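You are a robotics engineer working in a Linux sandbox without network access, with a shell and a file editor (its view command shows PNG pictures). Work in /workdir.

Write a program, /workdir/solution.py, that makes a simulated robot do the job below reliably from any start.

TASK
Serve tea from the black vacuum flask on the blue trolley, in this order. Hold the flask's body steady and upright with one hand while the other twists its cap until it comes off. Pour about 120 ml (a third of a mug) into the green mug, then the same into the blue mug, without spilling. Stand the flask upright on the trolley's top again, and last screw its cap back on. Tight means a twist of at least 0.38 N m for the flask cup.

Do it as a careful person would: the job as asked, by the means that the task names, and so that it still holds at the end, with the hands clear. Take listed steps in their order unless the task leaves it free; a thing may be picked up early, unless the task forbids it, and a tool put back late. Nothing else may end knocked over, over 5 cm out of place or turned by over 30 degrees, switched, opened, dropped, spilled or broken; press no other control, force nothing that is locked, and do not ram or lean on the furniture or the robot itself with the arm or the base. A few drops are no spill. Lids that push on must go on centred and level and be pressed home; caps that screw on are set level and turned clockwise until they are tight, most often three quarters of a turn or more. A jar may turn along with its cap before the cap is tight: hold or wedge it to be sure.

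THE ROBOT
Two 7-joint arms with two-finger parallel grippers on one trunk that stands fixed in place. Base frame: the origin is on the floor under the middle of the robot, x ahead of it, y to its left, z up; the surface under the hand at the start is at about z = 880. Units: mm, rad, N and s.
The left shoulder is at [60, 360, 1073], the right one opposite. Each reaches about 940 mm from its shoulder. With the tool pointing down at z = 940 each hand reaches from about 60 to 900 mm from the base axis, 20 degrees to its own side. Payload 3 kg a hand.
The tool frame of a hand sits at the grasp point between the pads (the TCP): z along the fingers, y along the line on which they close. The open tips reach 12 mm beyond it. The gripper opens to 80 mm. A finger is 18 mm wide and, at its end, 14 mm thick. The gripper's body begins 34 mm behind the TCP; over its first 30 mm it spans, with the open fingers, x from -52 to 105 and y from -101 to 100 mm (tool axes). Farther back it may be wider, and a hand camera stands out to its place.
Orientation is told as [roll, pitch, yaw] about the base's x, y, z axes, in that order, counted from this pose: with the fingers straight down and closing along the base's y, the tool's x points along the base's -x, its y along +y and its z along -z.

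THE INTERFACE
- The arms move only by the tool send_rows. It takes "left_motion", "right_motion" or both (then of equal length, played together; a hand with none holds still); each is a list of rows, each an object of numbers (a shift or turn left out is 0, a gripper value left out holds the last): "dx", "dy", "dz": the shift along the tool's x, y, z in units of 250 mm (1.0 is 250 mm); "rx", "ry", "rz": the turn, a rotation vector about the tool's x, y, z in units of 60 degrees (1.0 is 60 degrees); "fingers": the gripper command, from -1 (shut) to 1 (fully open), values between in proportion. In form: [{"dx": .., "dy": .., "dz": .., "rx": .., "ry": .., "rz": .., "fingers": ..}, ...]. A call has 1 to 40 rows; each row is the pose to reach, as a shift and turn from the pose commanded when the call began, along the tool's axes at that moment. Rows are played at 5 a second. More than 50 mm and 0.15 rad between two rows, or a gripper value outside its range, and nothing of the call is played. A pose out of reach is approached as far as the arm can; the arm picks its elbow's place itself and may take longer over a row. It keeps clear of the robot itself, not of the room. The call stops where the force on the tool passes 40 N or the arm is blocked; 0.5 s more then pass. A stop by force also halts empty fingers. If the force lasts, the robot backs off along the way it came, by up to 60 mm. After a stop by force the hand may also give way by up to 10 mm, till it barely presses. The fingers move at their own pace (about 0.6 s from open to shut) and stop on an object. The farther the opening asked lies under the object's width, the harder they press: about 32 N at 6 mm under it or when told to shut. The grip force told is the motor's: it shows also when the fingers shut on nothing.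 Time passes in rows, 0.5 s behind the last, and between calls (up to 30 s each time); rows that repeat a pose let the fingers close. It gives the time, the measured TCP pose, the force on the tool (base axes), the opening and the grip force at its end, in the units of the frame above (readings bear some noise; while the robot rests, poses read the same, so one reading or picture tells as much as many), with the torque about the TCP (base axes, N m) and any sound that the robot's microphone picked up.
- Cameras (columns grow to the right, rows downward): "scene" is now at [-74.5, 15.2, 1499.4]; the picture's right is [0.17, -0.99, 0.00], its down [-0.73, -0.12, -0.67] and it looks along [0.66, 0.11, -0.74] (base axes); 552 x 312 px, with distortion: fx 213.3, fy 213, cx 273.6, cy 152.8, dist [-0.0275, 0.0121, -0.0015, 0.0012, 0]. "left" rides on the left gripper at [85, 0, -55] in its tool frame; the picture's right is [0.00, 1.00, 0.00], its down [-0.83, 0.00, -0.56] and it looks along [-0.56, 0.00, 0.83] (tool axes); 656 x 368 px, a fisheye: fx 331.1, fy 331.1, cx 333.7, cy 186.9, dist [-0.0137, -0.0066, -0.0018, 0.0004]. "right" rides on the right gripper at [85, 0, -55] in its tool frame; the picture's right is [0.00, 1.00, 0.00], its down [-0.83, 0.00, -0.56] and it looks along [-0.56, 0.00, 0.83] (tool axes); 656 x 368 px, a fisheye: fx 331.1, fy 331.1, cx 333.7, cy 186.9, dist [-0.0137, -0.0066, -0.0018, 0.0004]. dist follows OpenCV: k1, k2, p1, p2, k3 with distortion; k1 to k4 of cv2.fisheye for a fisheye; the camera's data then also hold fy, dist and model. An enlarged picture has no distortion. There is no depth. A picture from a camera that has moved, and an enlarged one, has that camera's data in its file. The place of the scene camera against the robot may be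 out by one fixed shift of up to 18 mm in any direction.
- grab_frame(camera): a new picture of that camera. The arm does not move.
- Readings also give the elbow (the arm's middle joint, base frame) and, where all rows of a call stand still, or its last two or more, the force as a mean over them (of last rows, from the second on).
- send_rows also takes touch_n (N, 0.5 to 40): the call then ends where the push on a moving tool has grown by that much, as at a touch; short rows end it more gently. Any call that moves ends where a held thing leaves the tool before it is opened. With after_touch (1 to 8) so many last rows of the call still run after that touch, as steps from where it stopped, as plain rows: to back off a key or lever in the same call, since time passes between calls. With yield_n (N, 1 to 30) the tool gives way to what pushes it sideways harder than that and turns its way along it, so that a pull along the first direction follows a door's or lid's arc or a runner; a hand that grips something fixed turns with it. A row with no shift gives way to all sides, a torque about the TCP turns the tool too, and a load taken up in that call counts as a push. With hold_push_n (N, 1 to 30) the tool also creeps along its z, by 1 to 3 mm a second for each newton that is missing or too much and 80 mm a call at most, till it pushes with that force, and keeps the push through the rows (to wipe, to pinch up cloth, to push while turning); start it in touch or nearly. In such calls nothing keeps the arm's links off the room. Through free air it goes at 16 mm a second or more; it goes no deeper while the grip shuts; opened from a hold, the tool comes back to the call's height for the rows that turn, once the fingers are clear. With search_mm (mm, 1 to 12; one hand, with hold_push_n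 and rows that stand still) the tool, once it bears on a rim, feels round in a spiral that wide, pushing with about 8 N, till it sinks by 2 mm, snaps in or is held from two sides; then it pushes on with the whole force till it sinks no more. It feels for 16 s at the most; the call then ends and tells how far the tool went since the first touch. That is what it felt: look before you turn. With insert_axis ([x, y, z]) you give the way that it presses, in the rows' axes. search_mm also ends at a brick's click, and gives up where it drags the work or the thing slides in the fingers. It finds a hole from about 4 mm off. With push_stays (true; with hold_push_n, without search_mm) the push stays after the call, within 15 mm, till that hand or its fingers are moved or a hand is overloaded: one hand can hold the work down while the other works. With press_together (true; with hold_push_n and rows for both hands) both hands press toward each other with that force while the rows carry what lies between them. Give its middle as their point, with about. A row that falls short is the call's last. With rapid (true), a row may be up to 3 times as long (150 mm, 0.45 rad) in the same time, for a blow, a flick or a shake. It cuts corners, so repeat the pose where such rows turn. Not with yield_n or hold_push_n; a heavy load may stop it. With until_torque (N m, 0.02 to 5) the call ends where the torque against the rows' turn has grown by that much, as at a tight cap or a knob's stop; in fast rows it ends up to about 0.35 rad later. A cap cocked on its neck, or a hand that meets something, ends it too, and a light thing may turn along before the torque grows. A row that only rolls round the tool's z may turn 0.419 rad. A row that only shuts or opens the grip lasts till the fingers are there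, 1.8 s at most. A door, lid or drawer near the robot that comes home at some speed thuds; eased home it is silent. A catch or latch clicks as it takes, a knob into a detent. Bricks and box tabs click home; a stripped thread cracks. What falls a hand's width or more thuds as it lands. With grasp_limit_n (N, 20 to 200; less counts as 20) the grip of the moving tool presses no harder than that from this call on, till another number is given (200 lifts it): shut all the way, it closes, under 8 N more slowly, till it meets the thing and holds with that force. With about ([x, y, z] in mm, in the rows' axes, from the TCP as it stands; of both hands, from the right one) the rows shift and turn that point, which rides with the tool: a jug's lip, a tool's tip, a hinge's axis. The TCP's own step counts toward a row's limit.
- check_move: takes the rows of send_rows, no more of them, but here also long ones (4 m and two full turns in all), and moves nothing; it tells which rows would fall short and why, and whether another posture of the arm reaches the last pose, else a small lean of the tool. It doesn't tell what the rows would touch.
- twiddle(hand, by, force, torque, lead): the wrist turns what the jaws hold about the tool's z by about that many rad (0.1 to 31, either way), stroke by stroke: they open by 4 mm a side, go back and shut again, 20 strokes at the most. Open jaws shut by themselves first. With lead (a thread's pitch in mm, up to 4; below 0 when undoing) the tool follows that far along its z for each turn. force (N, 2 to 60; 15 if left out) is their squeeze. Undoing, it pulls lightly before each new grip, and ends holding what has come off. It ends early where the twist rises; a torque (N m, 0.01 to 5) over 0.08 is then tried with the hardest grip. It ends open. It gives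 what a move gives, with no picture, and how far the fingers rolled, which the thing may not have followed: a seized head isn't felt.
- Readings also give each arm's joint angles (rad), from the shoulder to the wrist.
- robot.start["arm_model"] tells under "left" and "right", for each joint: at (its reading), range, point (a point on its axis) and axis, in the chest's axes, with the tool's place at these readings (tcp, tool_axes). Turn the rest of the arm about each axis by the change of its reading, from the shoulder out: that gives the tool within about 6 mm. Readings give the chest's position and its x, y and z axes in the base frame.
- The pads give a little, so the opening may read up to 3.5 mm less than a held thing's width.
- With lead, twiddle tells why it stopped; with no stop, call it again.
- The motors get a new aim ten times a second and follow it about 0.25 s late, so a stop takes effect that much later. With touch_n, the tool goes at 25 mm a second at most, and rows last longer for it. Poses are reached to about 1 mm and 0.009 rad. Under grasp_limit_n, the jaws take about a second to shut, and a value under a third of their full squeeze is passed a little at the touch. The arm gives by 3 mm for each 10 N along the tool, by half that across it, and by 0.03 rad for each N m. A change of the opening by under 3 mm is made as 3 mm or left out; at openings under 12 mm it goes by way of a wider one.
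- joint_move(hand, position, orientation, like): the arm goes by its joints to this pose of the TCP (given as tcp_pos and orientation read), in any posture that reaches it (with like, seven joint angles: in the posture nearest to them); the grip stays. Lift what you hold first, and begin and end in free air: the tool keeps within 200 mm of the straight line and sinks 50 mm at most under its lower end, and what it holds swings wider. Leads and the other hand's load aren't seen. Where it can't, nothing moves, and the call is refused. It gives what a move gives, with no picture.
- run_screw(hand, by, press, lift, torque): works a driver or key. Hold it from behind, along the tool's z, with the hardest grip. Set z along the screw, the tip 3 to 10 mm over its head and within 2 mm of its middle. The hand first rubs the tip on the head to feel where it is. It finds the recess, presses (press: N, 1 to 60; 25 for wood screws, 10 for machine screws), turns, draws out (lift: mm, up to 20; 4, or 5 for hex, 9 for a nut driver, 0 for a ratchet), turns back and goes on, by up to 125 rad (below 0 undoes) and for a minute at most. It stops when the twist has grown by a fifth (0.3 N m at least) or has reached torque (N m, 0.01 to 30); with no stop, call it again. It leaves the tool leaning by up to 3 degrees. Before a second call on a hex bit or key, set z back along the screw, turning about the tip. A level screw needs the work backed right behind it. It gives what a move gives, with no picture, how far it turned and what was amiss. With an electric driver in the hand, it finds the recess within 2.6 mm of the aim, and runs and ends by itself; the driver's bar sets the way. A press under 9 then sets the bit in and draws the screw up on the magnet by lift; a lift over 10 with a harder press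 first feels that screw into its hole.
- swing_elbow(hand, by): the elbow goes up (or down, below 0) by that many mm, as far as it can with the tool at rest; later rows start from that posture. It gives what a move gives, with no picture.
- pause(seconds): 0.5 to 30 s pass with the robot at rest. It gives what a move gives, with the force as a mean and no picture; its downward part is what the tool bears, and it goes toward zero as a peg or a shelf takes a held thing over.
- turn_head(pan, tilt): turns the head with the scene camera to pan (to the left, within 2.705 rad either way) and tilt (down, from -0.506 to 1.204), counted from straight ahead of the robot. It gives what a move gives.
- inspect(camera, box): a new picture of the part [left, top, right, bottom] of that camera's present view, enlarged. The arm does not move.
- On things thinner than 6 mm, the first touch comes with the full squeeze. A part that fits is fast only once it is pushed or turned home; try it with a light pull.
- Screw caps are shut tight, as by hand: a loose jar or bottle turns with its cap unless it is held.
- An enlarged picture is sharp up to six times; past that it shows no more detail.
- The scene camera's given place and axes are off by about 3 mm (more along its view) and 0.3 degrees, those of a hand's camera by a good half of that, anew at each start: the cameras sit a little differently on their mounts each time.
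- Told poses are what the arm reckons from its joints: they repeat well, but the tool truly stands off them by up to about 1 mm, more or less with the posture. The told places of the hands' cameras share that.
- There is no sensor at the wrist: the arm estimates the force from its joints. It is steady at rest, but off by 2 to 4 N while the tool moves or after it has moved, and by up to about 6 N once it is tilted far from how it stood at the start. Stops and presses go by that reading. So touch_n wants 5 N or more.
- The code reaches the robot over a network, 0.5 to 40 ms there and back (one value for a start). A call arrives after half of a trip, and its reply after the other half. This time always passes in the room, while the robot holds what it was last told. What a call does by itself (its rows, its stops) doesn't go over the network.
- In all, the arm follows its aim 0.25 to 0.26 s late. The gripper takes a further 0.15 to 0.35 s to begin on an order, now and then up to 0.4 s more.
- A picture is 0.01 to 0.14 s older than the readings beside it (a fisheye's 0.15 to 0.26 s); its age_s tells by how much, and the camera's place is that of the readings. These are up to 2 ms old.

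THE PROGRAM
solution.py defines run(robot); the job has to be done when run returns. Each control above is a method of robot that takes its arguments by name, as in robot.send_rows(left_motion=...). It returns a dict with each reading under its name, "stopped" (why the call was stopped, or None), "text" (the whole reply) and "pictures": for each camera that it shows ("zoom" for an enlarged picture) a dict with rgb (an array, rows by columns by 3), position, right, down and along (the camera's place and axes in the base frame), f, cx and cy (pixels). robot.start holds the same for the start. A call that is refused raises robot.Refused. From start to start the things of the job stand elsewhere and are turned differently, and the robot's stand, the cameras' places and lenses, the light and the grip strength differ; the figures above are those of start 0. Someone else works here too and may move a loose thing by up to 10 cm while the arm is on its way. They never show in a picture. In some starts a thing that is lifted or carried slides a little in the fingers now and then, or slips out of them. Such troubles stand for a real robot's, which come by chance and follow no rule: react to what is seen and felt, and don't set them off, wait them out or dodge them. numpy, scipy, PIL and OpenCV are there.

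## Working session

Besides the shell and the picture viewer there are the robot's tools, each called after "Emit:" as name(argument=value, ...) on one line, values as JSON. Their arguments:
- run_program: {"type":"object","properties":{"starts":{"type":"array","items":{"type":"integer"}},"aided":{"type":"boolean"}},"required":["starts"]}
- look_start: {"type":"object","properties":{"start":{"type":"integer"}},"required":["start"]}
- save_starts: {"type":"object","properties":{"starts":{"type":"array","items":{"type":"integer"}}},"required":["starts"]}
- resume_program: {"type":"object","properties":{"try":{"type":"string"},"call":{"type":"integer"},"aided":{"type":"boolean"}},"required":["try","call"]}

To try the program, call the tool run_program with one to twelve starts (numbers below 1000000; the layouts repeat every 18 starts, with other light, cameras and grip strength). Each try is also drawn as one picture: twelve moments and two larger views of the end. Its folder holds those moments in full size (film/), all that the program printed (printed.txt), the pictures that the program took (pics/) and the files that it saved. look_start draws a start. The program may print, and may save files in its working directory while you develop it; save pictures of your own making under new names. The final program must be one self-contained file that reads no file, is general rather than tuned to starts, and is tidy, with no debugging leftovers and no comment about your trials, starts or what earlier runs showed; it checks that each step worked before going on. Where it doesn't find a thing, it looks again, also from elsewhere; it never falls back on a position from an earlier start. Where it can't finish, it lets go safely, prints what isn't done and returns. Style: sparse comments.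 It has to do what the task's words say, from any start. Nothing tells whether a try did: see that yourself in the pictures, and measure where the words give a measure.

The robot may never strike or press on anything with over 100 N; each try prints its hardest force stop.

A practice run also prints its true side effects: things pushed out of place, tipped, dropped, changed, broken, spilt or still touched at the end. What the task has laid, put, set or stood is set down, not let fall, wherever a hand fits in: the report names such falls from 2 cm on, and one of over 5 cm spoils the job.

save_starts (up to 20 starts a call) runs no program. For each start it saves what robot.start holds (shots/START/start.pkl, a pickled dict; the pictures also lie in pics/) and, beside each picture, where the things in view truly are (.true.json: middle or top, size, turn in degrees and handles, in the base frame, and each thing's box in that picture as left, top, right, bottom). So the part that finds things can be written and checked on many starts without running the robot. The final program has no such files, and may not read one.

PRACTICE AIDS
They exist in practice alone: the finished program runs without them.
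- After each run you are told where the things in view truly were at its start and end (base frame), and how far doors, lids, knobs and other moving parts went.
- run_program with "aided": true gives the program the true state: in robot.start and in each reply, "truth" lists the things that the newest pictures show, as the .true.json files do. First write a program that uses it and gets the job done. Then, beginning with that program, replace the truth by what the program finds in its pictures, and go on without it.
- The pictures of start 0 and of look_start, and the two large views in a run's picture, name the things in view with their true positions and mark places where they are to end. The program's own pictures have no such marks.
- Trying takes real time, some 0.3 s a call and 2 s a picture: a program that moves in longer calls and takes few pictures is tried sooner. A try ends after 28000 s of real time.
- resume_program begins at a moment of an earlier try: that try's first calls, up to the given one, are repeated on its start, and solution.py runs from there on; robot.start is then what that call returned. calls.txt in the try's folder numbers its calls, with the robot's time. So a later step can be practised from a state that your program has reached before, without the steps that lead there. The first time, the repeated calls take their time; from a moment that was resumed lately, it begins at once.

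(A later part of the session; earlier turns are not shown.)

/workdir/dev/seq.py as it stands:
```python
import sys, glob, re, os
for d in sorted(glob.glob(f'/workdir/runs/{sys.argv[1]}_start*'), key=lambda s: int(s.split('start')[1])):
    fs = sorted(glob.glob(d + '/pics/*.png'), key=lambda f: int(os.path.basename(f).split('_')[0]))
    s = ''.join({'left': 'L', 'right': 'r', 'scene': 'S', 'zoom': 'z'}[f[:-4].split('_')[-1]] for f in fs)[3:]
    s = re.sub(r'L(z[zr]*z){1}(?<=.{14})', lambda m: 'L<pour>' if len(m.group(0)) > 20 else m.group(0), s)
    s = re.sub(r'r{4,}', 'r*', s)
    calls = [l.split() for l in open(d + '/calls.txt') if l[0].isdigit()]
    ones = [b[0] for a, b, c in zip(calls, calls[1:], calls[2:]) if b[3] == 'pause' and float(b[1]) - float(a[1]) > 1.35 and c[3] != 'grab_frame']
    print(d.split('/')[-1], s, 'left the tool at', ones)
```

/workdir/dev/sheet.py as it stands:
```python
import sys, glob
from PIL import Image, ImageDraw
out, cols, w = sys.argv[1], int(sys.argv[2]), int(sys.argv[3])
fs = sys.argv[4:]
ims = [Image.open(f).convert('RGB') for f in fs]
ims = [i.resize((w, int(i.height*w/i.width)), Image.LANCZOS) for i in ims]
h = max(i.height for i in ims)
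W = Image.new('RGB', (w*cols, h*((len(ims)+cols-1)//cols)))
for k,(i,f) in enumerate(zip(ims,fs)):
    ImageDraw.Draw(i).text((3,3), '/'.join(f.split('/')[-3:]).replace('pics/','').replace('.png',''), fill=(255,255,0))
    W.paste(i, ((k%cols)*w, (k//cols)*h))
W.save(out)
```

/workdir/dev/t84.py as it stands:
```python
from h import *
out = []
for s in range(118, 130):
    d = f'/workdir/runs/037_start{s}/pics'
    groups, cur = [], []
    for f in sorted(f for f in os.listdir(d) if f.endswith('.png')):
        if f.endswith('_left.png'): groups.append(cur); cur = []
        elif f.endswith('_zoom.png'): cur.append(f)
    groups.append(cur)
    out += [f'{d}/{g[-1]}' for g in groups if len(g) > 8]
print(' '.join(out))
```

```bash
cd /workdir/dev && sed -i 's/^jobs = .*/jobs = [("055", s) for s in (183,184,185,187,190,191,192,193,196,197,198,200)]/' t83.py && timeout 400 python3 t83.py 2>&1 | tail -30; sed -i 's/^for s in .*/for s in (183,184,185,187,190,191,192,193,196,197,198,200):/; s/runs\/037_/runs\/055_/' t84.py && python3 sheet.py /workdir/dev/s055_pours.png 6 260 $(python3 t84.py) && python3 sheet.py /workdir/dev/s055_ends.png 4 400 /workdir/runs/055_start*/film/11_*.png
```

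```text
start mug printed | close log, close halfway, close shrunk log | far log, far halfway
183 green   120   120   120    97   106   121 [('411_left.png', 0, 29)]
183 blue    116   116   117   101   100   112 []
184 green   128   128   128   115   106   126 []
184 blue    120   119   120   102   139   122 [('516_left.png', 296, 38)]
185 green   127   126   127   119    93   117 []
185 blue    121   119   120    92   112   122 [('407_left.png', 302, 29), ('427_left.png', 301, 39), ('429_left.png', 300, 38)]
187 green   119   117   119   107   102   117 []
187 blue    120   120   121   112   107   119 []
190 green   115   116   117   103    80   108 [('447_left.png', 0, 30)]
190 blue    120   119   120   100   101   117 []
191 green   120   121   121   109   109   120 []
191 blue    117   115   115   110   103   113 [('404_left.png', 296, 35)]
192 green   120   121   121   102   111   131 []
192 blue    120   121   122   112   111   122 []
193 green   121   122   123   107   110   121 []
193 blue    127   126   126   119   114   123 [('492_left.png', 302, 32), ('494_left.png', 300, 37)]
196 green   117   117   117   102    94   117 [('449_left.png', 0, 29)]
196 blue    119   117   119   108   108   119 []
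197 green   117   117   118   110   108   117 []
197 blue    122   123   124   113   111   124 []
198 green   117   117   119   104    87   111 []
198 blue    124   124   125   109   103   119 []
200 green   124   124   125   108   101   120 []
200 blue    114   116   117   107   103   117 []
median [120.   119.16 120.45 107.39 106.18 118.96] min [114.   115.04 115.28  91.51  79.75 108.06] max [128.   127.98 128.45 118.57 138.8  131.07]
```

View /workdir/dev/s055_pours.png

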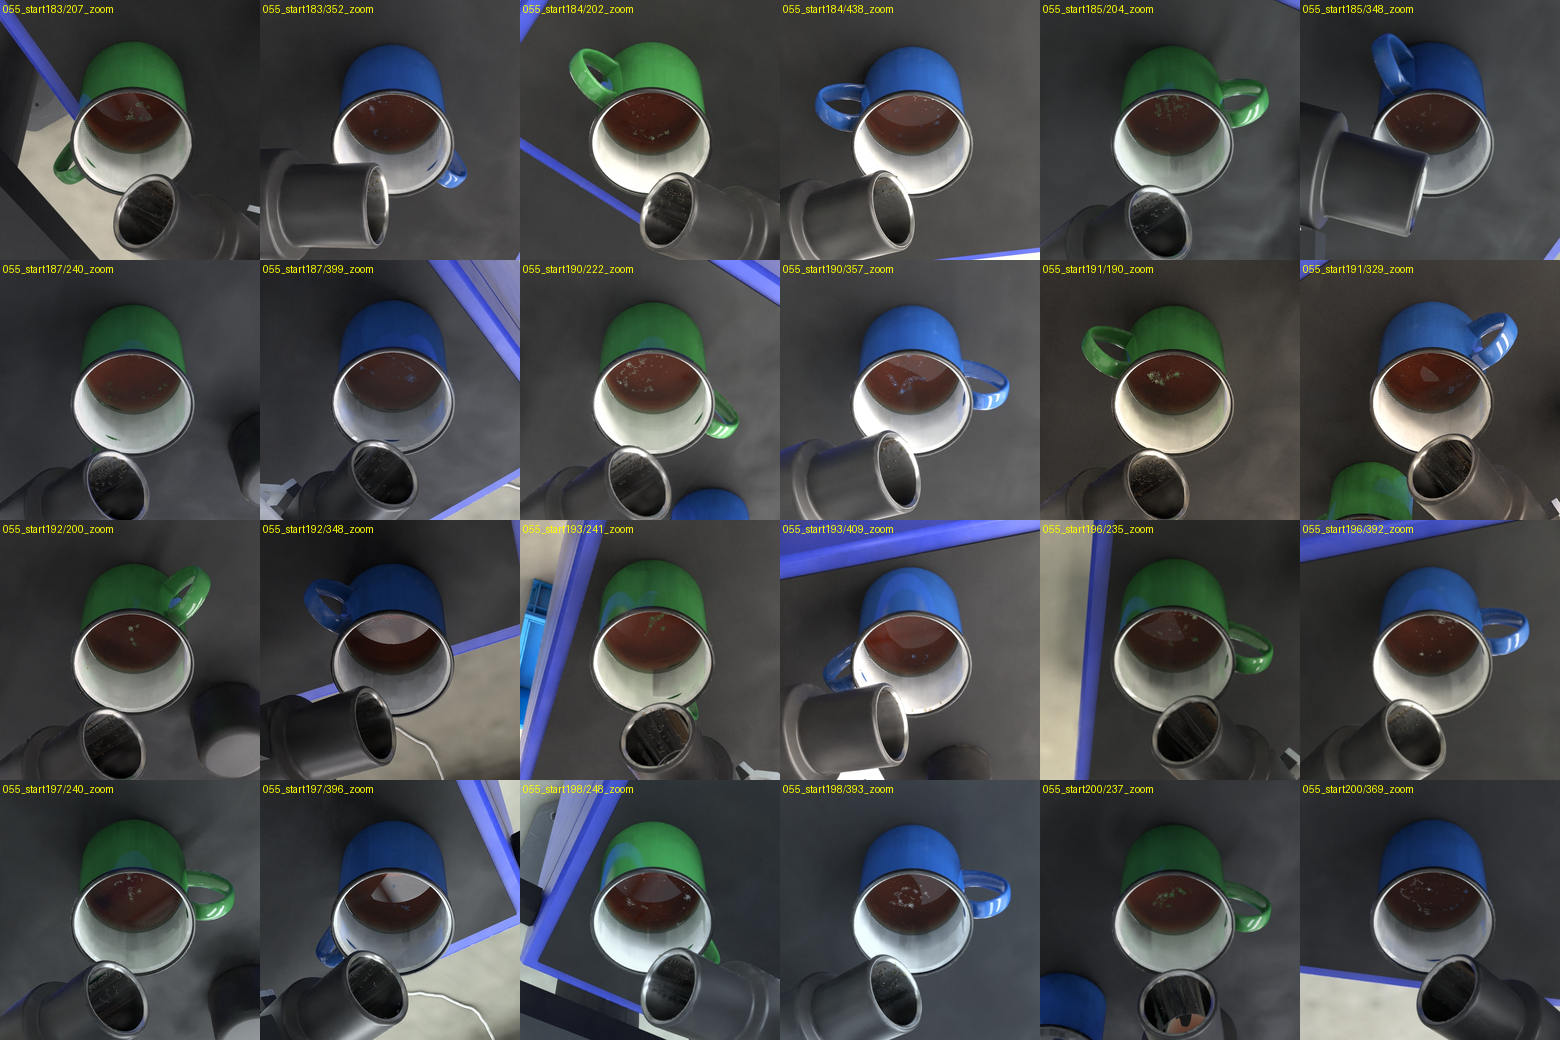

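View /workdir/dev/s055_ends.png

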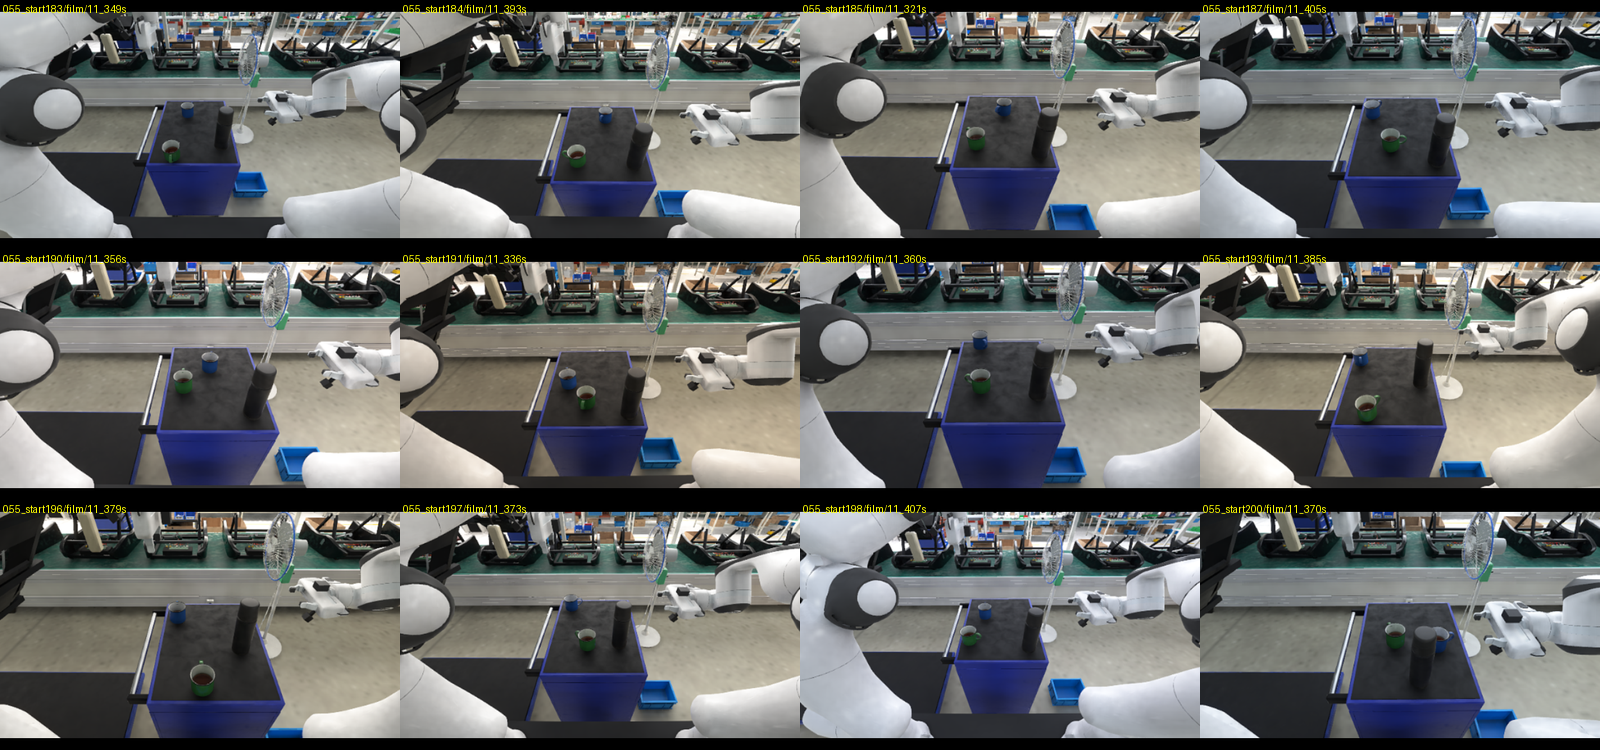

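Emit:
run_program(starts=[181,186,188,189,194,195,210,208,215,205,211,216])

```text
start 181: the program ran to its end; ended at 325 s after 415 calls; force stops 0; side effects: none; picture: runs/056_start181/film.png
truly, at the start (base frame, mm): vacuum flask middle [463.0, -77.0, 1002.0], turned 34.0 degrees; enamel mug middle [386.0, 125.0, 923.0], turned -122.0 degrees; enamel mug middle [610.0, 123.0, 923.0], turned -64.0 degrees; hoist trolley top top [600.0, -20.0, 883.0], turned 90.0 degrees; flask cup middle [463.0, -77.0, 1102.0], turned 34.0 degrees
truly, at the end (base frame, mm): vacuum flask middle [463.0, -76.0, 1002.0], turned 38.0 degrees; enamel mug middle [386.0, 125.0, 923.0], turned -122.0 degrees; enamel mug middle [610.0, 123.0, 923.0], turned -64.0 degrees; hoist trolley top top [600.0, -20.0, 883.0], turned 90.0 degrees; flask cup middle [463.0, -76.0, 1102.0], turned 151.0 degrees
The green mug: 132 ml
The blue mug: 124 ml
Cap: turned 353 degrees, up to 0.58 N m
Tea is served.

start 186: the program ran to its end; ended at 321 s after 389 calls; force stops 0; side effects: none; picture: runs/056_start186/film.png
truly, at the start (base frame, mm): vacuum flask middle [451.0, -213.0, 1002.0], turned -78.0 degrees; enamel mug middle [503.0, -80.0, 923.0], turned -81.0 degrees; enamel mug middle [655.0, -190.0, 923.0], turned -123.0 degrees; hoist trolley top top [600.0, -20.0, 883.0], turned 90.0 degrees; flask cup middle [451.0, -213.0, 1102.0], turned -78.0 degrees
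truly, at the end (base frame, mm): vacuum flask middle [410.0, -173.0, 1002.0], turned -78.0 degrees; enamel mug middle [503.0, -80.0, 923.0], turned -81.0 degrees; enamel mug middle [655.0, -190.0, 923.0], turned -123.0 degrees; hoist trolley top top [600.0, -20.0, 883.0], turned 90.0 degrees; flask cup middle [410.0, -173.0, 1102.0], turned 36.0 degrees
The green mug: 123 ml
The blue mug: 120 ml
Cap: turned 343 degrees, up to 0.61 N m
Tea is served.

start 188: the program ran to its end; ended at 363 s after 421 calls; force stops 0; side effects: none; picture: runs/056_start188/film.png
truly, at the start (base frame, mm): vacuum flask middle [435.0, -159.0, 1002.0], turned 123.0 degrees; enamel mug middle [520.0, -25.0, 923.0], turned -91.0 degrees; enamel mug middle [411.0, 124.0, 923.0], turned -94.0 degrees; hoist trolley top top [600.0, -20.0, 883.0], turned 90.0 degrees; flask cup middle [435.0, -159.0, 1102.0], turned 123.0 degrees
truly, at the end (base frame, mm): vacuum flask middle [434.0, -159.0, 1002.0], turned 114.0 degrees; enamel mug middle [520.0, -25.0, 923.0], turned -91.0 degrees; enamel mug middle [411.0, 124.0, 923.0], turned -94.0 degrees; hoist trolley top top [600.0, -20.0, 883.0], turned 90.0 degrees; flask cup middle [434.0, -159.0, 1102.0], turned 71.0 degrees
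The green mug: 128 ml
The blue mug: 121 ml
Cap: turned 350 degrees, up to 0.60 N m
Tea is served.

start 189: the program ran to its end; ended at 320 s after 392 calls; force stops 0; side effects: none; picture: runs/056_start189/film.png
truly, at the start (base frame, mm): vacuum flask middle [432.0, -56.0, 1002.0], turned 25.0 degrees; enamel mug middle [687.0, 109.0, 923.0], turned -39.0 degrees; enamel mug middle [722.0, -116.0, 923.0], turned -139.0 degrees; hoist trolley top top [650.0, -20.0, 883.0], turned 90.0 degrees; flask cup middle [432.0, -56.0, 1102.0], turned 25.0 degrees
truly, at the end (base frame, mm): vacuum flask middle [433.0, -57.0, 1002.0], turned 16.0 degrees; enamel mug middle [687.0, 109.0, 923.0], turned -39.0 degrees; enamel mug middle [722.0, -116.0, 923.0], turned -139.0 degrees; hoist trolley top top [650.0, -20.0, 883.0], turned 90.0 degrees; flask cup middle [433.0, -57.0, 1102.0], turned 142.0 degrees
The green mug: 121 ml
The blue mug: 117 ml
Cap: turned 353 degrees, up to 0.60 N m
Tea is served.

start 194: the program ran to its end; ended at 330 s after 410 calls; force stops 0; side effects: none; picture: runs/056_start194/film.png
truly, at the start (base frame, mm): vacuum flask middle [504.0, -115.0, 1002.0], turned 167.0 degrees; enamel mug middle [492.0, 97.0, 923.0], turned 152.0 degrees; enamel mug middle [706.0, -55.0, 923.0], turned -4.0 degrees; hoist trolley top top [600.0, -70.0, 883.0], turned 90.0 degrees; flask cup middle [504.0, -115.0, 1102.0], turned 167.0 degrees
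truly, at the end (base frame, mm): vacuum flask middle [505.0, -115.0, 1002.0], turned 166.0 degrees; enamel mug middle [492.0, 97.0, 923.0], turned 152.0 degrees; enamel mug middle [706.0, -55.0, 923.0], turned -4.0 degrees; hoist trolley top top [600.0, -70.0, 883.0], turned 90.0 degrees; flask cup middle [505.0, -115.0, 1102.0], turned 10.0 degrees
The green mug: 120 ml
The blue mug: 119 ml
Cap: turned 347 degrees, up to 0.66 N m
Tea is served.

start 195: the program ran to its end; ended at 348 s after 431 calls; force stops 0; side effects: none; picture: runs/056_start195/film.png
truly, at the start (base frame, mm): vacuum flask middle [467.0, -102.0, 1002.0], turned -168.0 degrees; enamel mug middle [509.0, 17.0, 923.0], turned -171.0 degrees; enamel mug middle [668.0, -48.0, 923.0], turned -179.0 degrees; hoist trolley top top [650.0, -20.0, 883.0], turned 90.0 degrees; flask cup middle [467.0, -102.0, 1102.0], turned -168.0 degrees
truly, at the end (base frame, mm): vacuum flask middle [469.0, -121.0, 1002.0], turned -168.0 degrees; enamel mug middle [509.0, 17.0, 923.0], turned -171.0 degrees; enamel mug middle [668.0, -48.0, 923.0], turned -179.0 degrees; hoist trolley top top [650.0, -20.0, 883.0], turned 90.0 degrees; flask cup middle [469.0, -121.0, 1102.0], turned -58.0 degrees
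The green mug: 123 ml
The blue mug: 122 ml
Cap: turned 354 degrees, up to 0.62 N m
Tea is served.

start 210: the program ran to its end; ended at 355 s after 443 calls; force stops 0; side effects: none; picture: runs/056_start210/film.png
truly, at the start (base frame, mm): vacuum flask middle [501.0, -172.0, 1002.0], turned -107.0 degrees; enamel mug middle [552.0, 89.0, 923.0], turned 79.0 degrees; enamel mug middle [876.0, 93.0, 923.0], turned -148.0 degrees; hoist trolley top top [650.0, -20.0, 883.0], turned 90.0 degrees; flask cup middle [501.0, -172.0, 1102.0], turned -107.0 degrees
truly, at the end (base frame, mm): vacuum flask middle [502.0, -173.0, 1002.0], turned -110.0 degrees; enamel mug middle [552.0, 89.0, 923.0], turned 79.0 degrees; enamel mug middle [876.0, 93.0, 923.0], turned -148.0 degrees; hoist trolley top top [650.0, -20.0, 883.0], turned 90.0 degrees; flask cup middle [502.0, -173.0, 1102.0], turned 10.0 degrees
The green mug: 116 ml
The blue mug: 123 ml
Cap: turned 334 degrees, up to 0.59 N m
Tea is served.

start 208: the program ran to its end; ended at 394 s after 479 calls; force stops 0; side effects: none; picture: runs/056_start208/film.png
truly, at the start (base frame, mm): vacuum flask middle [538.0, -221.0, 1002.0], turned 152.0 degrees; enamel mug middle [555.0, 77.0, 923.0], turned 3.0 degrees; enamel mug middle [699.0, -57.0, 923.0], turned -10.0 degrees; hoist trolley top top [600.0, -70.0, 883.0], turned 90.0 degrees; flask cup middle [538.0, -221.0, 1102.0], turned 152.0 degrees
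truly, at the end (base frame, mm): vacuum flask middle [390.0, -218.0, 1002.0], turned 142.0 degrees; enamel mug middle [555.0, 77.0, 923.0], turned 3.0 degrees; enamel mug middle [699.0, -57.0, 923.0], turned -10.0 degrees; hoist trolley top top [600.0, -70.0, 883.0], turned 90.0 degrees; flask cup middle [390.0, -218.0, 1102.0], turned -112.0 degrees
The green mug: 117 ml
The blue mug: 116 ml
Cap: turned 348 degrees, up to 0.61 N m
Tea is served.

start 215: the program ran to its end; ended at 364 s after 470 calls; force stops 0; side effects: none; picture: runs/056_start215/film.png
truly, at the start (base frame, mm): vacuum flask middle [481.0, -98.0, 1002.0], turned 144.0 degrees; enamel mug middle [481.0, 76.0, 923.0], turned 57.0 degrees; enamel mug middle [799.0, 168.0, 923.0], turned -82.0 degrees; hoist trolley top top [600.0, 30.0, 883.0], turned 90.0 degrees; flask cup middle [481.0, -98.0, 1102.0], turned 144.0 degrees
truly, at the end (base frame, mm): vacuum flask middle [483.0, -98.0, 1002.0], turned 142.0 degrees; enamel mug middle [481.0, 76.0, 923.0], turned 57.0 degrees; enamel mug middle [799.0, 168.0, 923.0], turned -82.0 degrees; hoist trolley top top [600.0, 30.0, 883.0], turned 90.0 degrees; flask cup middle [483.0, -98.0, 1102.0], turned -97.0 degrees
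The green mug: 124 ml
The blue mug: 122 ml
Cap: turned 347 degrees, up to 0.62 N m
Tea is served.

start 205: the program ran to its end; ended at 375 s after 486 calls; force stops 0; side effects: none; picture: runs/056_start205/film.png
truly, at the start (base frame, mm): vacuum flask middle [623.0, -39.0, 1002.0], turned -144.0 degrees; enamel mug middle [476.0, 17.0, 923.0], turned -94.0 degrees; enamel mug middle [723.0, 133.0, 923.0], turned -40.0 degrees; hoist trolley top top [600.0, -20.0, 883.0], turned 90.0 degrees; flask cup middle [623.0, -39.0, 1102.0], turned -144.0 degrees
truly, at the end (base frame, mm): vacuum flask middle [390.0, -169.0, 1002.0], turned -142.0 degrees; enamel mug middle [476.0, 17.0, 923.0], turned -94.0 degrees; enamel mug middle [723.0, 133.0, 923.0], turned -41.0 degrees; hoist trolley top top [600.0, -20.0, 883.0], turned 90.0 degrees; flask cup middle [390.0, -169.0, 1102.0], turned -35.0 degrees
The green mug: 122 ml
The blue mug: 120 ml
Cap: turned 353 degrees, up to 0.66 N m
Tea is served.

start 211: the program ran to its end; ended at 361 s after 451 calls; force stops 0; side effects: none; picture: runs/056_start211/film.png
truly, at the start (base frame, mm): vacuum flask middle [556.0, -123.0, 1002.0], turned 86.0 degrees; enamel mug middle [379.0, 114.0, 923.0], turned -44.0 degrees; enamel mug middle [719.0, 205.0, 923.0], turned -169.0 degrees; hoist trolley top top [600.0, 30.0, 883.0], turned 90.0 degrees; flask cup middle [556.0, -123.0, 1102.0], turned 86.0 degrees
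truly, at the end (base frame, mm): vacuum flask middle [556.0, -122.0, 1002.0], turned 90.0 degrees; enamel mug middle [379.0, 114.0, 923.0], turned -44.0 degrees; enamel mug middle [719.0, 205.0, 923.0], turned -169.0 degrees; hoist trolley top top [600.0, 30.0, 883.0], turned 90.0 degrees; flask cup middle [556.0, -122.0, 1102.0], turned 12.0 degrees
truly, parts that move: hoist trolley top drawer slides from 0 (shut) to 396 (open) mm: 0 at the start, 0 to 0 on the way, 0 at the end
The green mug: 120 ml
The blue mug: 126 ml
Cap: turned 337 degrees, up to 0.64 N m
Tea is served.

start 216: the program ran to its end; ended at 390 s after 481 calls; force stops 0; side effects: none; picture: runs/056_start216/film.png
truly, at the start (base frame, mm): vacuum flask middle [475.0, -66.0, 1002.0], turned -3.0 degrees; enamel mug middle [492.0, 143.0, 923.0], turned -106.0 degrees; enamel mug middle [735.0, 83.0, 923.0], turned 1.0 degrees; hoist trolley top top [650.0, -20.0, 883.0], turned 90.0 degrees; flask cup middle [475.0, -66.0, 1102.0], turned -3.0 degrees
truly, at the end (base frame, mm): vacuum flask middle [439.0, -168.0, 1002.0], turned -3.0 degrees; enamel mug middle [492.0, 143.0, 923.0], turned -106.0 degrees; enamel mug middle [735.0, 83.0, 923.0], turned 1.0 degrees; hoist trolley top top [650.0, -20.0, 883.0], turned 90.0 degrees; flask cup middle [439.0, -168.0, 1102.0], turned 78.0 degrees
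The green mug: 120 ml
The blue mug: 124 ml
Cap: turned 346 degrees, up to 0.67 N m
Tea is served.
```

```bash
cd /workdir && python3 dev/seq.py 056 2>&1 | tail -20; cd dev && sed -i 's/^jobs = .*/jobs = [("056", s) for s in (181,186,188,189,194,195,205,208,210,211,215,216)]/' t83.py && timeout 400 python3 t83.py 2>&1 | tail -30; sed -i 's/^for s in .*/for s in (181,186,188,189,194,195,205,208,210,211,215,216):/; s/runs\/055_/runs\/056_/' t84.py && python3 sheet.py /workdir/dev/s056_pours.png 6 260 $(python3 t84.py) && python3 sheet.py /workdir/dev/s056_ends.png 4 400 /workdir/runs/056_start*/film/11_*.png; cd ..; grep -il "thud\|left the tool\|crack" runs/05[56]_start*/calls.txt
```

```text
056_start181 SLzzLSzLrrrLLzLzr*Lzr*L<pour>r*Lzr*Lzr*L<pour>r*Lzr*LzrrLzLzLLLLLLr left the tool at []
056_start186 SLzLSzLrrrLLzLzLr*Lzr*L<pour>r*LzLr*Lzr*L<pour>r*Lzr*LzrrLzLzLLLLLLLr left the tool at []
056_start188 SLzzLSzLrrrLLzLzr*Lzr*L<pour>r*Lzr*Lzr*L<pour>r*Lzr*LzrrLzLzLLLLLLr left the tool at ['52']
056_start189 SLzzLSzLrrrLLzLzr*Lzr*L<pour>r*Lzr*Lzr*L<pour>r*Lzr*LzrrLzLzLLLLLr left the tool at []
056_start194 SLzzLSzLrrrLLzLzr*Lzr*L<pour>r*Lzr*Lzr*L<pour>r*Lzr*LzrrLzLzLLLLLr left the tool at []
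056_start195 SLzzLSzLrrrLLzLzr*Lzr*L<pour>r*Lzr*Lzr*L<pour>r*Lzr*LzrrLzLzLLLLLLr left the tool at []
056_start205 SLzzLSzLr*Lr*LrrLLzLzr*Lzr*L<pour>r*Lzr*Lzr*L<pour>r*Lzr*LzrrLzLzLLLLLLLr left the tool at []
056_start208 SLzzLSzLrrrLr*LrrLLzLzr*Lzr*L<pour>r*Lzr*Lzr*L<pour>r*Lzr*LzrrLzrLzr*LzrrLzLzLLLLLr left the tool at []
056_start210 SLzzLSzLrrrLLzLzr*Lzr*L<pour>r*Lzr*Lzr*L<pour>r*Lzr*LzrrLzLzLLLLLLr left the tool at []
056_start211 SLzzLSzLrrrLLLzLzr*Lzr*L<pour>r*Lzr*Lzr*L<pour>r*Lzr*LzrrLzLzLLLLLLr left the tool at []
056_start215 SLzzLSzLrrrLLzLzr*Lzr*L<pour>r*Lzr*Lzr*L<pour>r*Lzr*LzrrLzLzLLLLLLr left the tool at []
056_start216 SLzzLSzLr*Lr*LrrLLzLzr*Lzr*L<pour>r*Lzr*Lzr*L<pour>r*Lzr*LzrrLzLzLLLLLr left the tool at []
start mug printed | close log, close halfway, close shrunk log | far log, far halfway
181 green   132   132   133   112   108   129 []
181 blue    124   123   124    97    72   109 []
186 green   123   123   124   117   110   121 [('377_left.png', 0, 28)]
186 blue    120   119   120   100   116   121 [('377_left.png', 296, 29)]
188 green   128   129   129   104   120   129 []
188 blue    121   121   122   104   102   121 [('400_left.png', 296, 28)]
189 green   121   120   121   104    88   113 []
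189 blue    117   116   117    81   113   118 []
194 green   120   119   120    97    91   117 []
194 blue    119   119   120   107   108   118 [('392_left.png', 301, 34)]
195 green   123   122   123   110   105   121 [('379_left.png', 0, 31)]
195 blue    122   121   122   103   115   121 []
205 green   122   122   123   103   110   122 []
205 blue    120   121   121   110   101   120 []
208 green   117   119   120   110    84   113 [('449_left.png', 0, 30)]
208 blue    116   116   117   102   104   115 []
210 green   116   114   115    92    90   107 [('436_left.png', 0, 28)]
210 blue    123   123   125   107   108   126 []
211 green   120   120   120    99   106   122 []
211 blue    126   122   122    99   109   124 [('452_left.png', 299, 28), ('454_left.png', 296, 35)]
215 green   124   126   127   117   107   120 []
215 blue    122   121   121   106    99   120 []
216 green   120   120   120   102   104   119 []
216 blue    124   123   124   108   109   123 []
median [121.5  120.92 121.63 104.45 106.85 120.49] min [116.   113.86 114.81  80.93  71.52 107.37] max [132.   131.51 132.68 117.39 119.75 129.47]
```

View /workdir/dev/s056_pours.png

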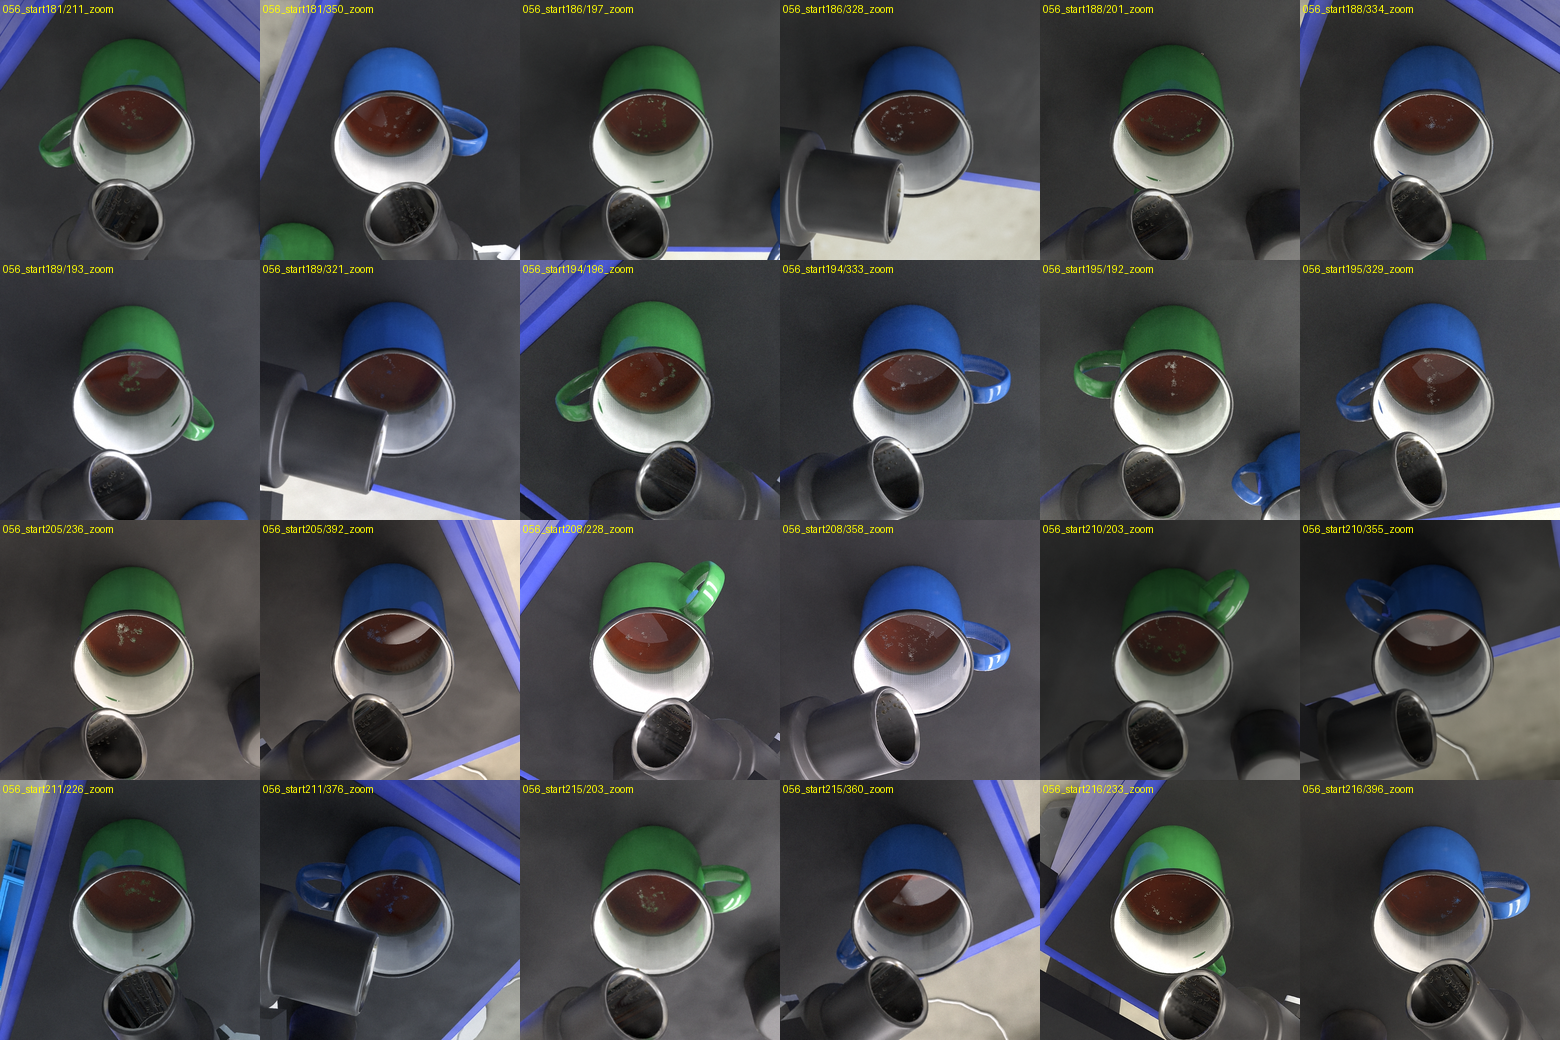

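View /workdir/dev/s056_ends.png

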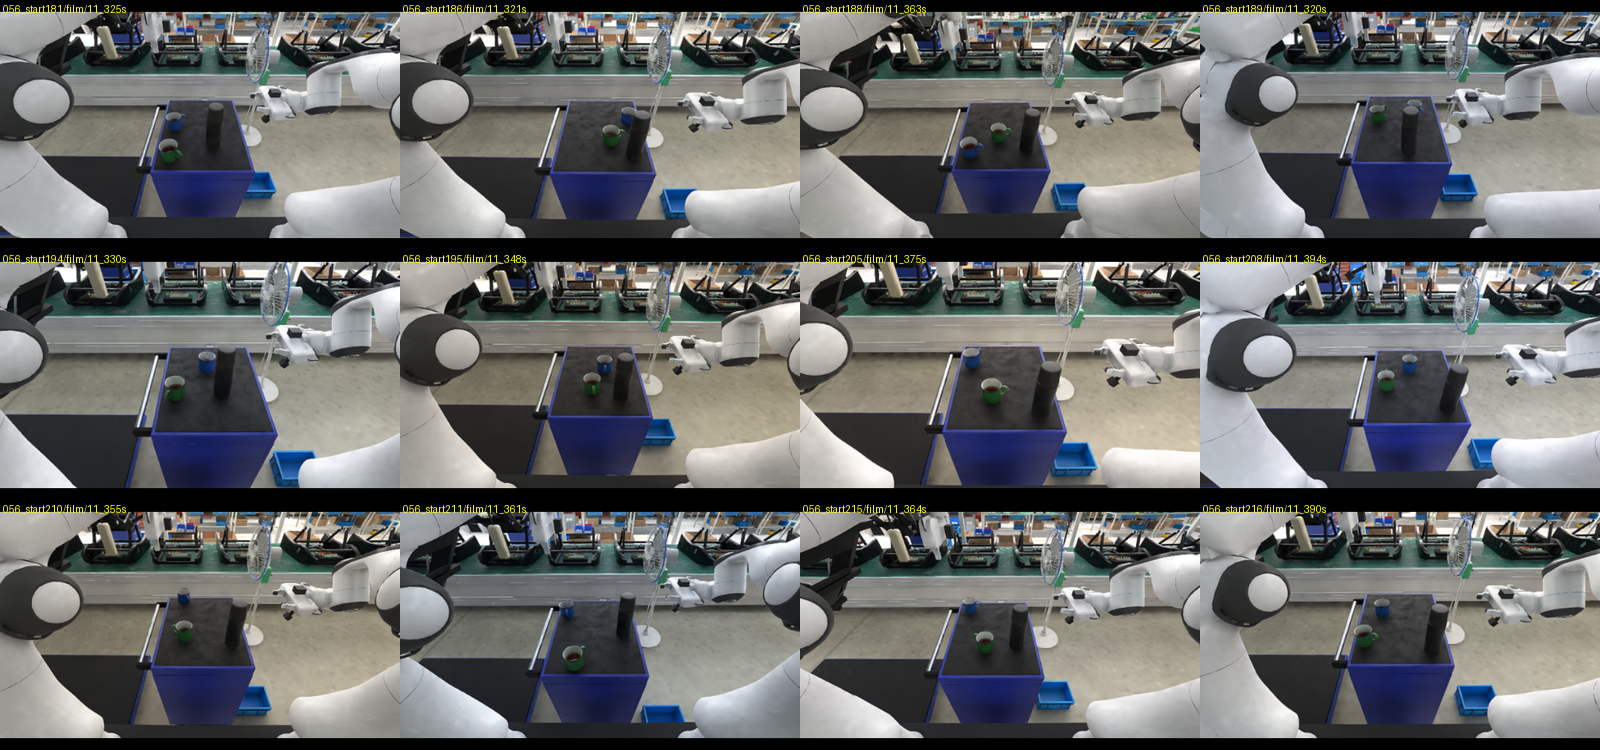

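```bash
cd /workdir && sed -n 40,70p runs/056_start188/calls.txt | cut -c1-260; cat dev/seq.py
```

```text
40 46.9 s send_rows
41 50.0 s send_rows
42 50.9 s send_rows
43 51.7 s send_rows
44 53.4 s send_rows
45 56.3 s send_rows
46 57.0 s send_rows
47 58.9 s send_rows
48 60.4 s send_rows
49 63.5 s send_rows
50 64.5 s send_rows
51 67.3 s send_rows
52 68.8 s pause
53 70.4 s send_rows
54 75.1 s send_rows
55 76.8 s send_rows
56 79.7 s send_rows
57 79.7 s grab_frame
58 81.9 s send_rows
59 90.4 s send_rows
60 93.4 s send_rows
61 96.5 s send_rows
62 97.8 s send_rows
63 100.4 s send_rows
64 101.9 s send_rows
65 105.9 s send_rows
66 107.0 s pause
67 107.0 s grab_frame
68 107.2 s inspect
69 109.1 s send_rows
70 110.1 s pause
import sys, glob, re, os
for d in sorted(glob.glob(f'/workdir/runs/{sys.argv[1]}_start*'), key=lambda s: int(s.split('start')[1])):
    fs = sorted(glob.glob(d + '/pics/*.png'), key=lambda f: int(os.path.basename(f).split('_')[0]))
    s = ''.join({'left': 'L', 'right': 'r', 'scene': 'S', 'zoom': 'z'}[f[:-4].split('_')[-1]] for f in fs)[3:]
    s = re.sub(r'L(z[zr]*z){1}(?<=.{14})', lambda m: 'L<pour>' if len(m.group(0)) > 20 else m.group(0), s)
    s = re.sub(r'r{4,}', 'r*', s)
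    calls = [l.split() for l in open(d + '/calls.txt') if l[0].isdigit()]
    ones = [b[0] for a, b, c in zip(calls, calls[1:], calls[2:]) if b[3] == 'pause' and float(b[1]) - float(a[1]) > 1.35 and c[3] != 'grab_frame']
    print(d.split('/')[-1], s, 'left the tool at', ones)
```

```bash
cd /workdir && ls runs/056_start188/pics | grep png | head -24 | tr '\n' ' '; echo; ls runs/056_start211/pics | grep png | head -24 | tr '\n' ' '; echo; sed -n 30,75p runs/056_start211/calls.txt | tr '\n' ';'; echo; grep -n "^def \|^    def \|^class " solution.py | tr '\n' ' '
```

```text
000_left.png 000_right.png 000_scene.png 003_scene.png 008_left.png 009_zoom.png 010_zoom.png 012_left.png 014_scene.png 015_zoom.png 020_left.png 023_right.png 028_right.png 033_right.png 068_left.png 082_left.png 083_zoom.png 087_left.png 088_zoom.png 089_right.png 090_right.png 092_right.png 094_right.png 097_right.png 
000_left.png 000_right.png 000_scene.png 003_scene.png 008_left.png 009_zoom.png 010_zoom.png 012_left.png 014_scene.png 015_zoom.png 020_left.png 023_right.png 028_right.png 033_right.png 061_left.png 069_left.png 082_left.png 083_zoom.png 086_left.png 087_zoom.png 088_right.png 089_right.png 092_right.png 094_right.png 
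30 29.9 s send_rows;31 30.6 s send_rows;32 31.3 s send_rows;33 32.4 s send_rows;34 39.4 s send_rows;35 40.5 s send_rows;36 44.3 s send_rows;37 45.5 s send_rows;38 46.2 s send_rows;39 48.0 s send_rows;40 49.7 s send_rows;41 52.8 s send_rows;42 53.8 s send_rows;43 54.5 s send_rows;44 55.8 s send_rows;45 58.5 s send_rows;46 59.2 s send_rows;47 61.1 s send_rows;48 62.4 s send_rows;49 65.5 s send_rows;50 66.4 s send_rows;51 69.2 s send_rows;52 69.2 s grab_frame;53 73.3 s send_rows;54 74.7 s send_rows;55 76.6 s send_rows;56 78.4 s send_rows;57 81.3 s send_rows;58 81.3 s grab_frame;59 83.2 s send_rows;60 91.8 s send_rows;61 92.7 s send_rows;62 95.9 s send_rows;63 97.2 s send_rows;64 99.7 s send_rows;65 101.2 s send_rows;66 103.5 s send_rows;67 104.6 s pause;68 104.6 s grab_frame;69 104.7 s inspect;70 106.5 s send_rows;71 107.5 s pause;72 107.5 s grab_frame;73 107.7 s inspect;74 108.8 s grab_frame;75 109.6 s grab_frame;
38:def unit(v): 42:def apart(a, b): 46:def heading(angle): 50:def bearing_of(v): 54:def wrapped(angle): 58:def spin(axis, angle): 64:def rotvec(R): 68:def side_axes(azimuth): 73:def down_axes(azimuth): 78:def placed(points, pose): 82:def raised(pose, height): 86:def upright(xy, z, azimuth): 90:def lattice(*values): 94:def around(span, step): 98:def circle(centre, radius, angles): 103:def full_turn(n): 107:def rings(radii_heights, n): 111:def close(a, b, mm, rad): 115:def steps(a, b, mm, rad): 122:def through(marks, mm, rad): 129:def project(pic, points): 147:def at_height(eye, points, z): 151:def inside(pic, px): 155:def box_round(pic, point, half): 161:def sample(image, px): 168:def peaks(score, apart_by, most): 174:def log_colours(pic, blur=0.8): 178:def level_view(pic, centre, half, step): 186:def edge_field(pic, blur=0.9): 193:def edge_strength(pic, field, curves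, soft): 204:def flanks(eye, points, axes, radius, lengths): 214:def far_arcs(eye, centres, radius, spread): 220:def mount_shift(pic, tool, opening): 239:def trolley_in(pic, near, half): 255:def fit_rim(pic, centre): 275:def tinted(pic, points, least): 281:def mugs_in(pic, near, half): 286:    def shifted(radius, angle): 301:def handle_in(pic, rim, colour): 310:def dark_and_grey(pic, points): 315:def flask_from_above(pic, feet): 330:def grey_edges(pic, blur): 335:def lying_axes(azimuths): 339:def lies(axis): 343:def cap_outline(eye, middles, axes): 354:def fit_cap(pic, field, places, top, axes): 365:def cap_guesses(pic, places, top): 377:def cap_in(pic, guess, top): 393:def flask_ahead(pic, guess, span): 411:def flask_in_hand(pic, tool, play): 433:def flask_slide(pic, flask): 441:def cap_hangs_low(pic, tool): 447:def behind_flask(flask, eye, points): 453:def tea_in(pic, rim, flask): 489:class Arm: 490:    def __init__(self, start, hand): 500:    def forward(self, q): 509:    def solve(self, pose, q, rounds): 523:    def trace(self, q, poses): 533:    def margin(self, path): 536:    def balls(self, q): 544:def ball_gap(a, b): 548:def sight_gap(eye, points, balls): 555:class Trolley: 556:    def __init__(self, centre, turn): 560:    def point(self, xy, height=0.0): 563:    def overhang(self, xy): 566:    def places(self, near, step, inset): 572:    def overhead(self): 576:    def with_flask(self, xy): 582:    def posts(self, but=None): 590:    def gap(self, points, but=None): 594:    def rise(self, points, over): 603:class Hold: 606:    def __init__(self, height=GRIP_H, depth=GRIP_DEPTH, lean=0.0): 611:    def slid(self, mm): 614:    def flask(self, tool): 617:    def tool(self, flask): 621:    def skin(self, flask): 624:    def balls(self, arm, q): 629:class Pour: 632:    def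 __init__(self, trolley, hold, mug, bearing, hand_side): 642:    def axes(self, tilt): 645:    def lowest(self, tilt): 649:    def at(self, tilt): 654:    def between(self, a, b, step): 658:def low_way(trolley, skin, a, b, slope): 666:def flask_way(trolley, hold, a, b): 670:def cap_way(trolley, flask, start, grip): 676:def backed(tool, mm): 680:def hand_gap(trolley, tool, standoff): 684:def plan_grasp(arm, trolley, xy): 697:def cap_pose(trolley, xy): 701:def plan_stand(arm, q, trolley, hold, here, near, suits): 722:def plan_pour(arm, q, trolley, hold, here, mug, in_view): 749:def swept_in_serving(arm, q, trolley, hold, stand, in_view): 762:def aloft(trolley, pose): 767:def leaves_room(trolley, cap, obstacles): 771:def cap_grip(trolley, xy, azimuth, lying=False, slant=0.0): 781:def cap_grips(trolley, xy, axis): 789:def plan_cap_grip(arm, q, trolley, grips, way, obstacles, room, slants=()): 807:def plan_cap_place(arm, q, trolley, near, way, obstacles, shunned=None, slants=()): 826:def view_pose(target, bearing, distance, slope=np.radians(58), off_axis=np.radians(17)): 833:def plan_view(arm, q, trolley, here, xy, distances, obstacles, dislike): 850:class Unfinished(Exception): 854:def as_row(base, pose): 859:class Body: 860:    def __init__(self, robot): 866:    def call(self, name, **args): 872:    def read(self, hand, key): 875:    def joints(self, hand): 878:    def pose(self, hand): 882:    def holds(self, hand): 885:    def calibrated(self, camera, picture): 895:    def grab(self, camera): 898:    def look(self, camera): 902:    def zoom(self, camera, box): 905:    def send(self, hand, rows, **args): 911:    def play(self, hand, poses, **args): 921:    def go(self, hand, pose, mm=40.0, rad=0.12, within=4.0): 929:    def feel(self, hand, pose, newtons): 937:    def grip(self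, hand, shut): 940:    def roll(self, wrist, step=0.38, rise=0.0, **args): 949:class TeaService(Body): 950:    def __init__(self, robot): 956:    def flask(self): 959:    def tilt(self): 962:    def right_side(self): 966:    def planner(self, hand): 969:    def cap_way_from(self, start): 972:    def cap_in_reach(self, xy, _=None): 976:    def neck_in_reach(self): 979:    def grip_beside(self, flask, obstacles, room): 987:    def grip_for_cap(self): 990:    def frees_cap(self, xy, obstacles): 994:    def suits_flask(self, xy, obstacles): 998:    def park_left(self): 1001:    def left_view(self, xy, distances, obstacles, dislike, tried): 1007:    def look_from(self, view, tried): 1013:    def look_round(self, xy, tried): 1021:    def view_of_pour(self, pour, path, tried=()): 1030:    def find_trolley(self): 1048:    def last_seen(self, name): 1051:    def note_mugs(self, pic): 1057:    def note_handles(self): 1061:    def in_sight(self, pic, places): 1068:    def cap_seen_at(self, pic, guess): 1075:    def note_cap(self, pic): 1087:    def note_things(self): 1092:    def moved_since(self, before): 1095:    def find_things(self): 1107:    def find_cap(self): 1118:    def find_flask(self, by_hand, tried): 1130:    def take_flask(self): 1142:    def reach_for_flask(self, foot): 1175:    def close_on_flask(self): 1188:    def check_hold(self): 1199:    def ease_wrist(self): 1205:    def move_flask(self, poses): 1208:    def carry(self, poses): 1224:    def way_to_stand(self, near, *tests): 1234:    def way_home(self, parked): 1238:    def put_down(self, spot): 1253:    def stand_nearby(self): 1258:    def stand_flask(self, parked=False): 1270:    def make_room(self, parked=False): 1283:    def over_cap(self, seat, height): 1287:    def grip_on_neck(self, seat, height): 1296:    def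 carry_cap(self, way): 1304:    def cap_has_slid(self, by_sight=True): 1308:    def lift_cap(self, rest, height): 1316:    def open_flask(self): 1336:    def twist_off(self, seat): 1354:    def lift_off_neck(self, seat): 1369:    def cap_from_neck(self): 1376:    def place_for_cap(self): 1382:    def lower_cap(self, place, start): 1391:    def leave_top(self): 1400:    def hover_over_cap(self, must_see): 1417:    def pick_cap(self, must_see): 1428:    def right_cap(self, grip): 1451:    def bring_cap(self, grip, by_sight): 1463:    def fetch_cap(self): 1484:    def seat_cap(self, seat, aside): 1502:    def twist(self): 1505:    def twist_on(self, seat): 1527:    def close_flask(self): 1542:    def fill(self, colour): 1573:    def aim_lip(self, pour, rim, pic): 1580:    def level(self, pic, rim): 1588:    def pour_portion(self, pour, pic, mug): 1605:    def let_run(self, pour, rim, box, amount): 1631:    def clear_left(self): 1642:    def clear_right(self): 1655:def stream_step(amount, rate, last_step): 1663:def run(robot): 1668:    def done(step, action, *args): 
```

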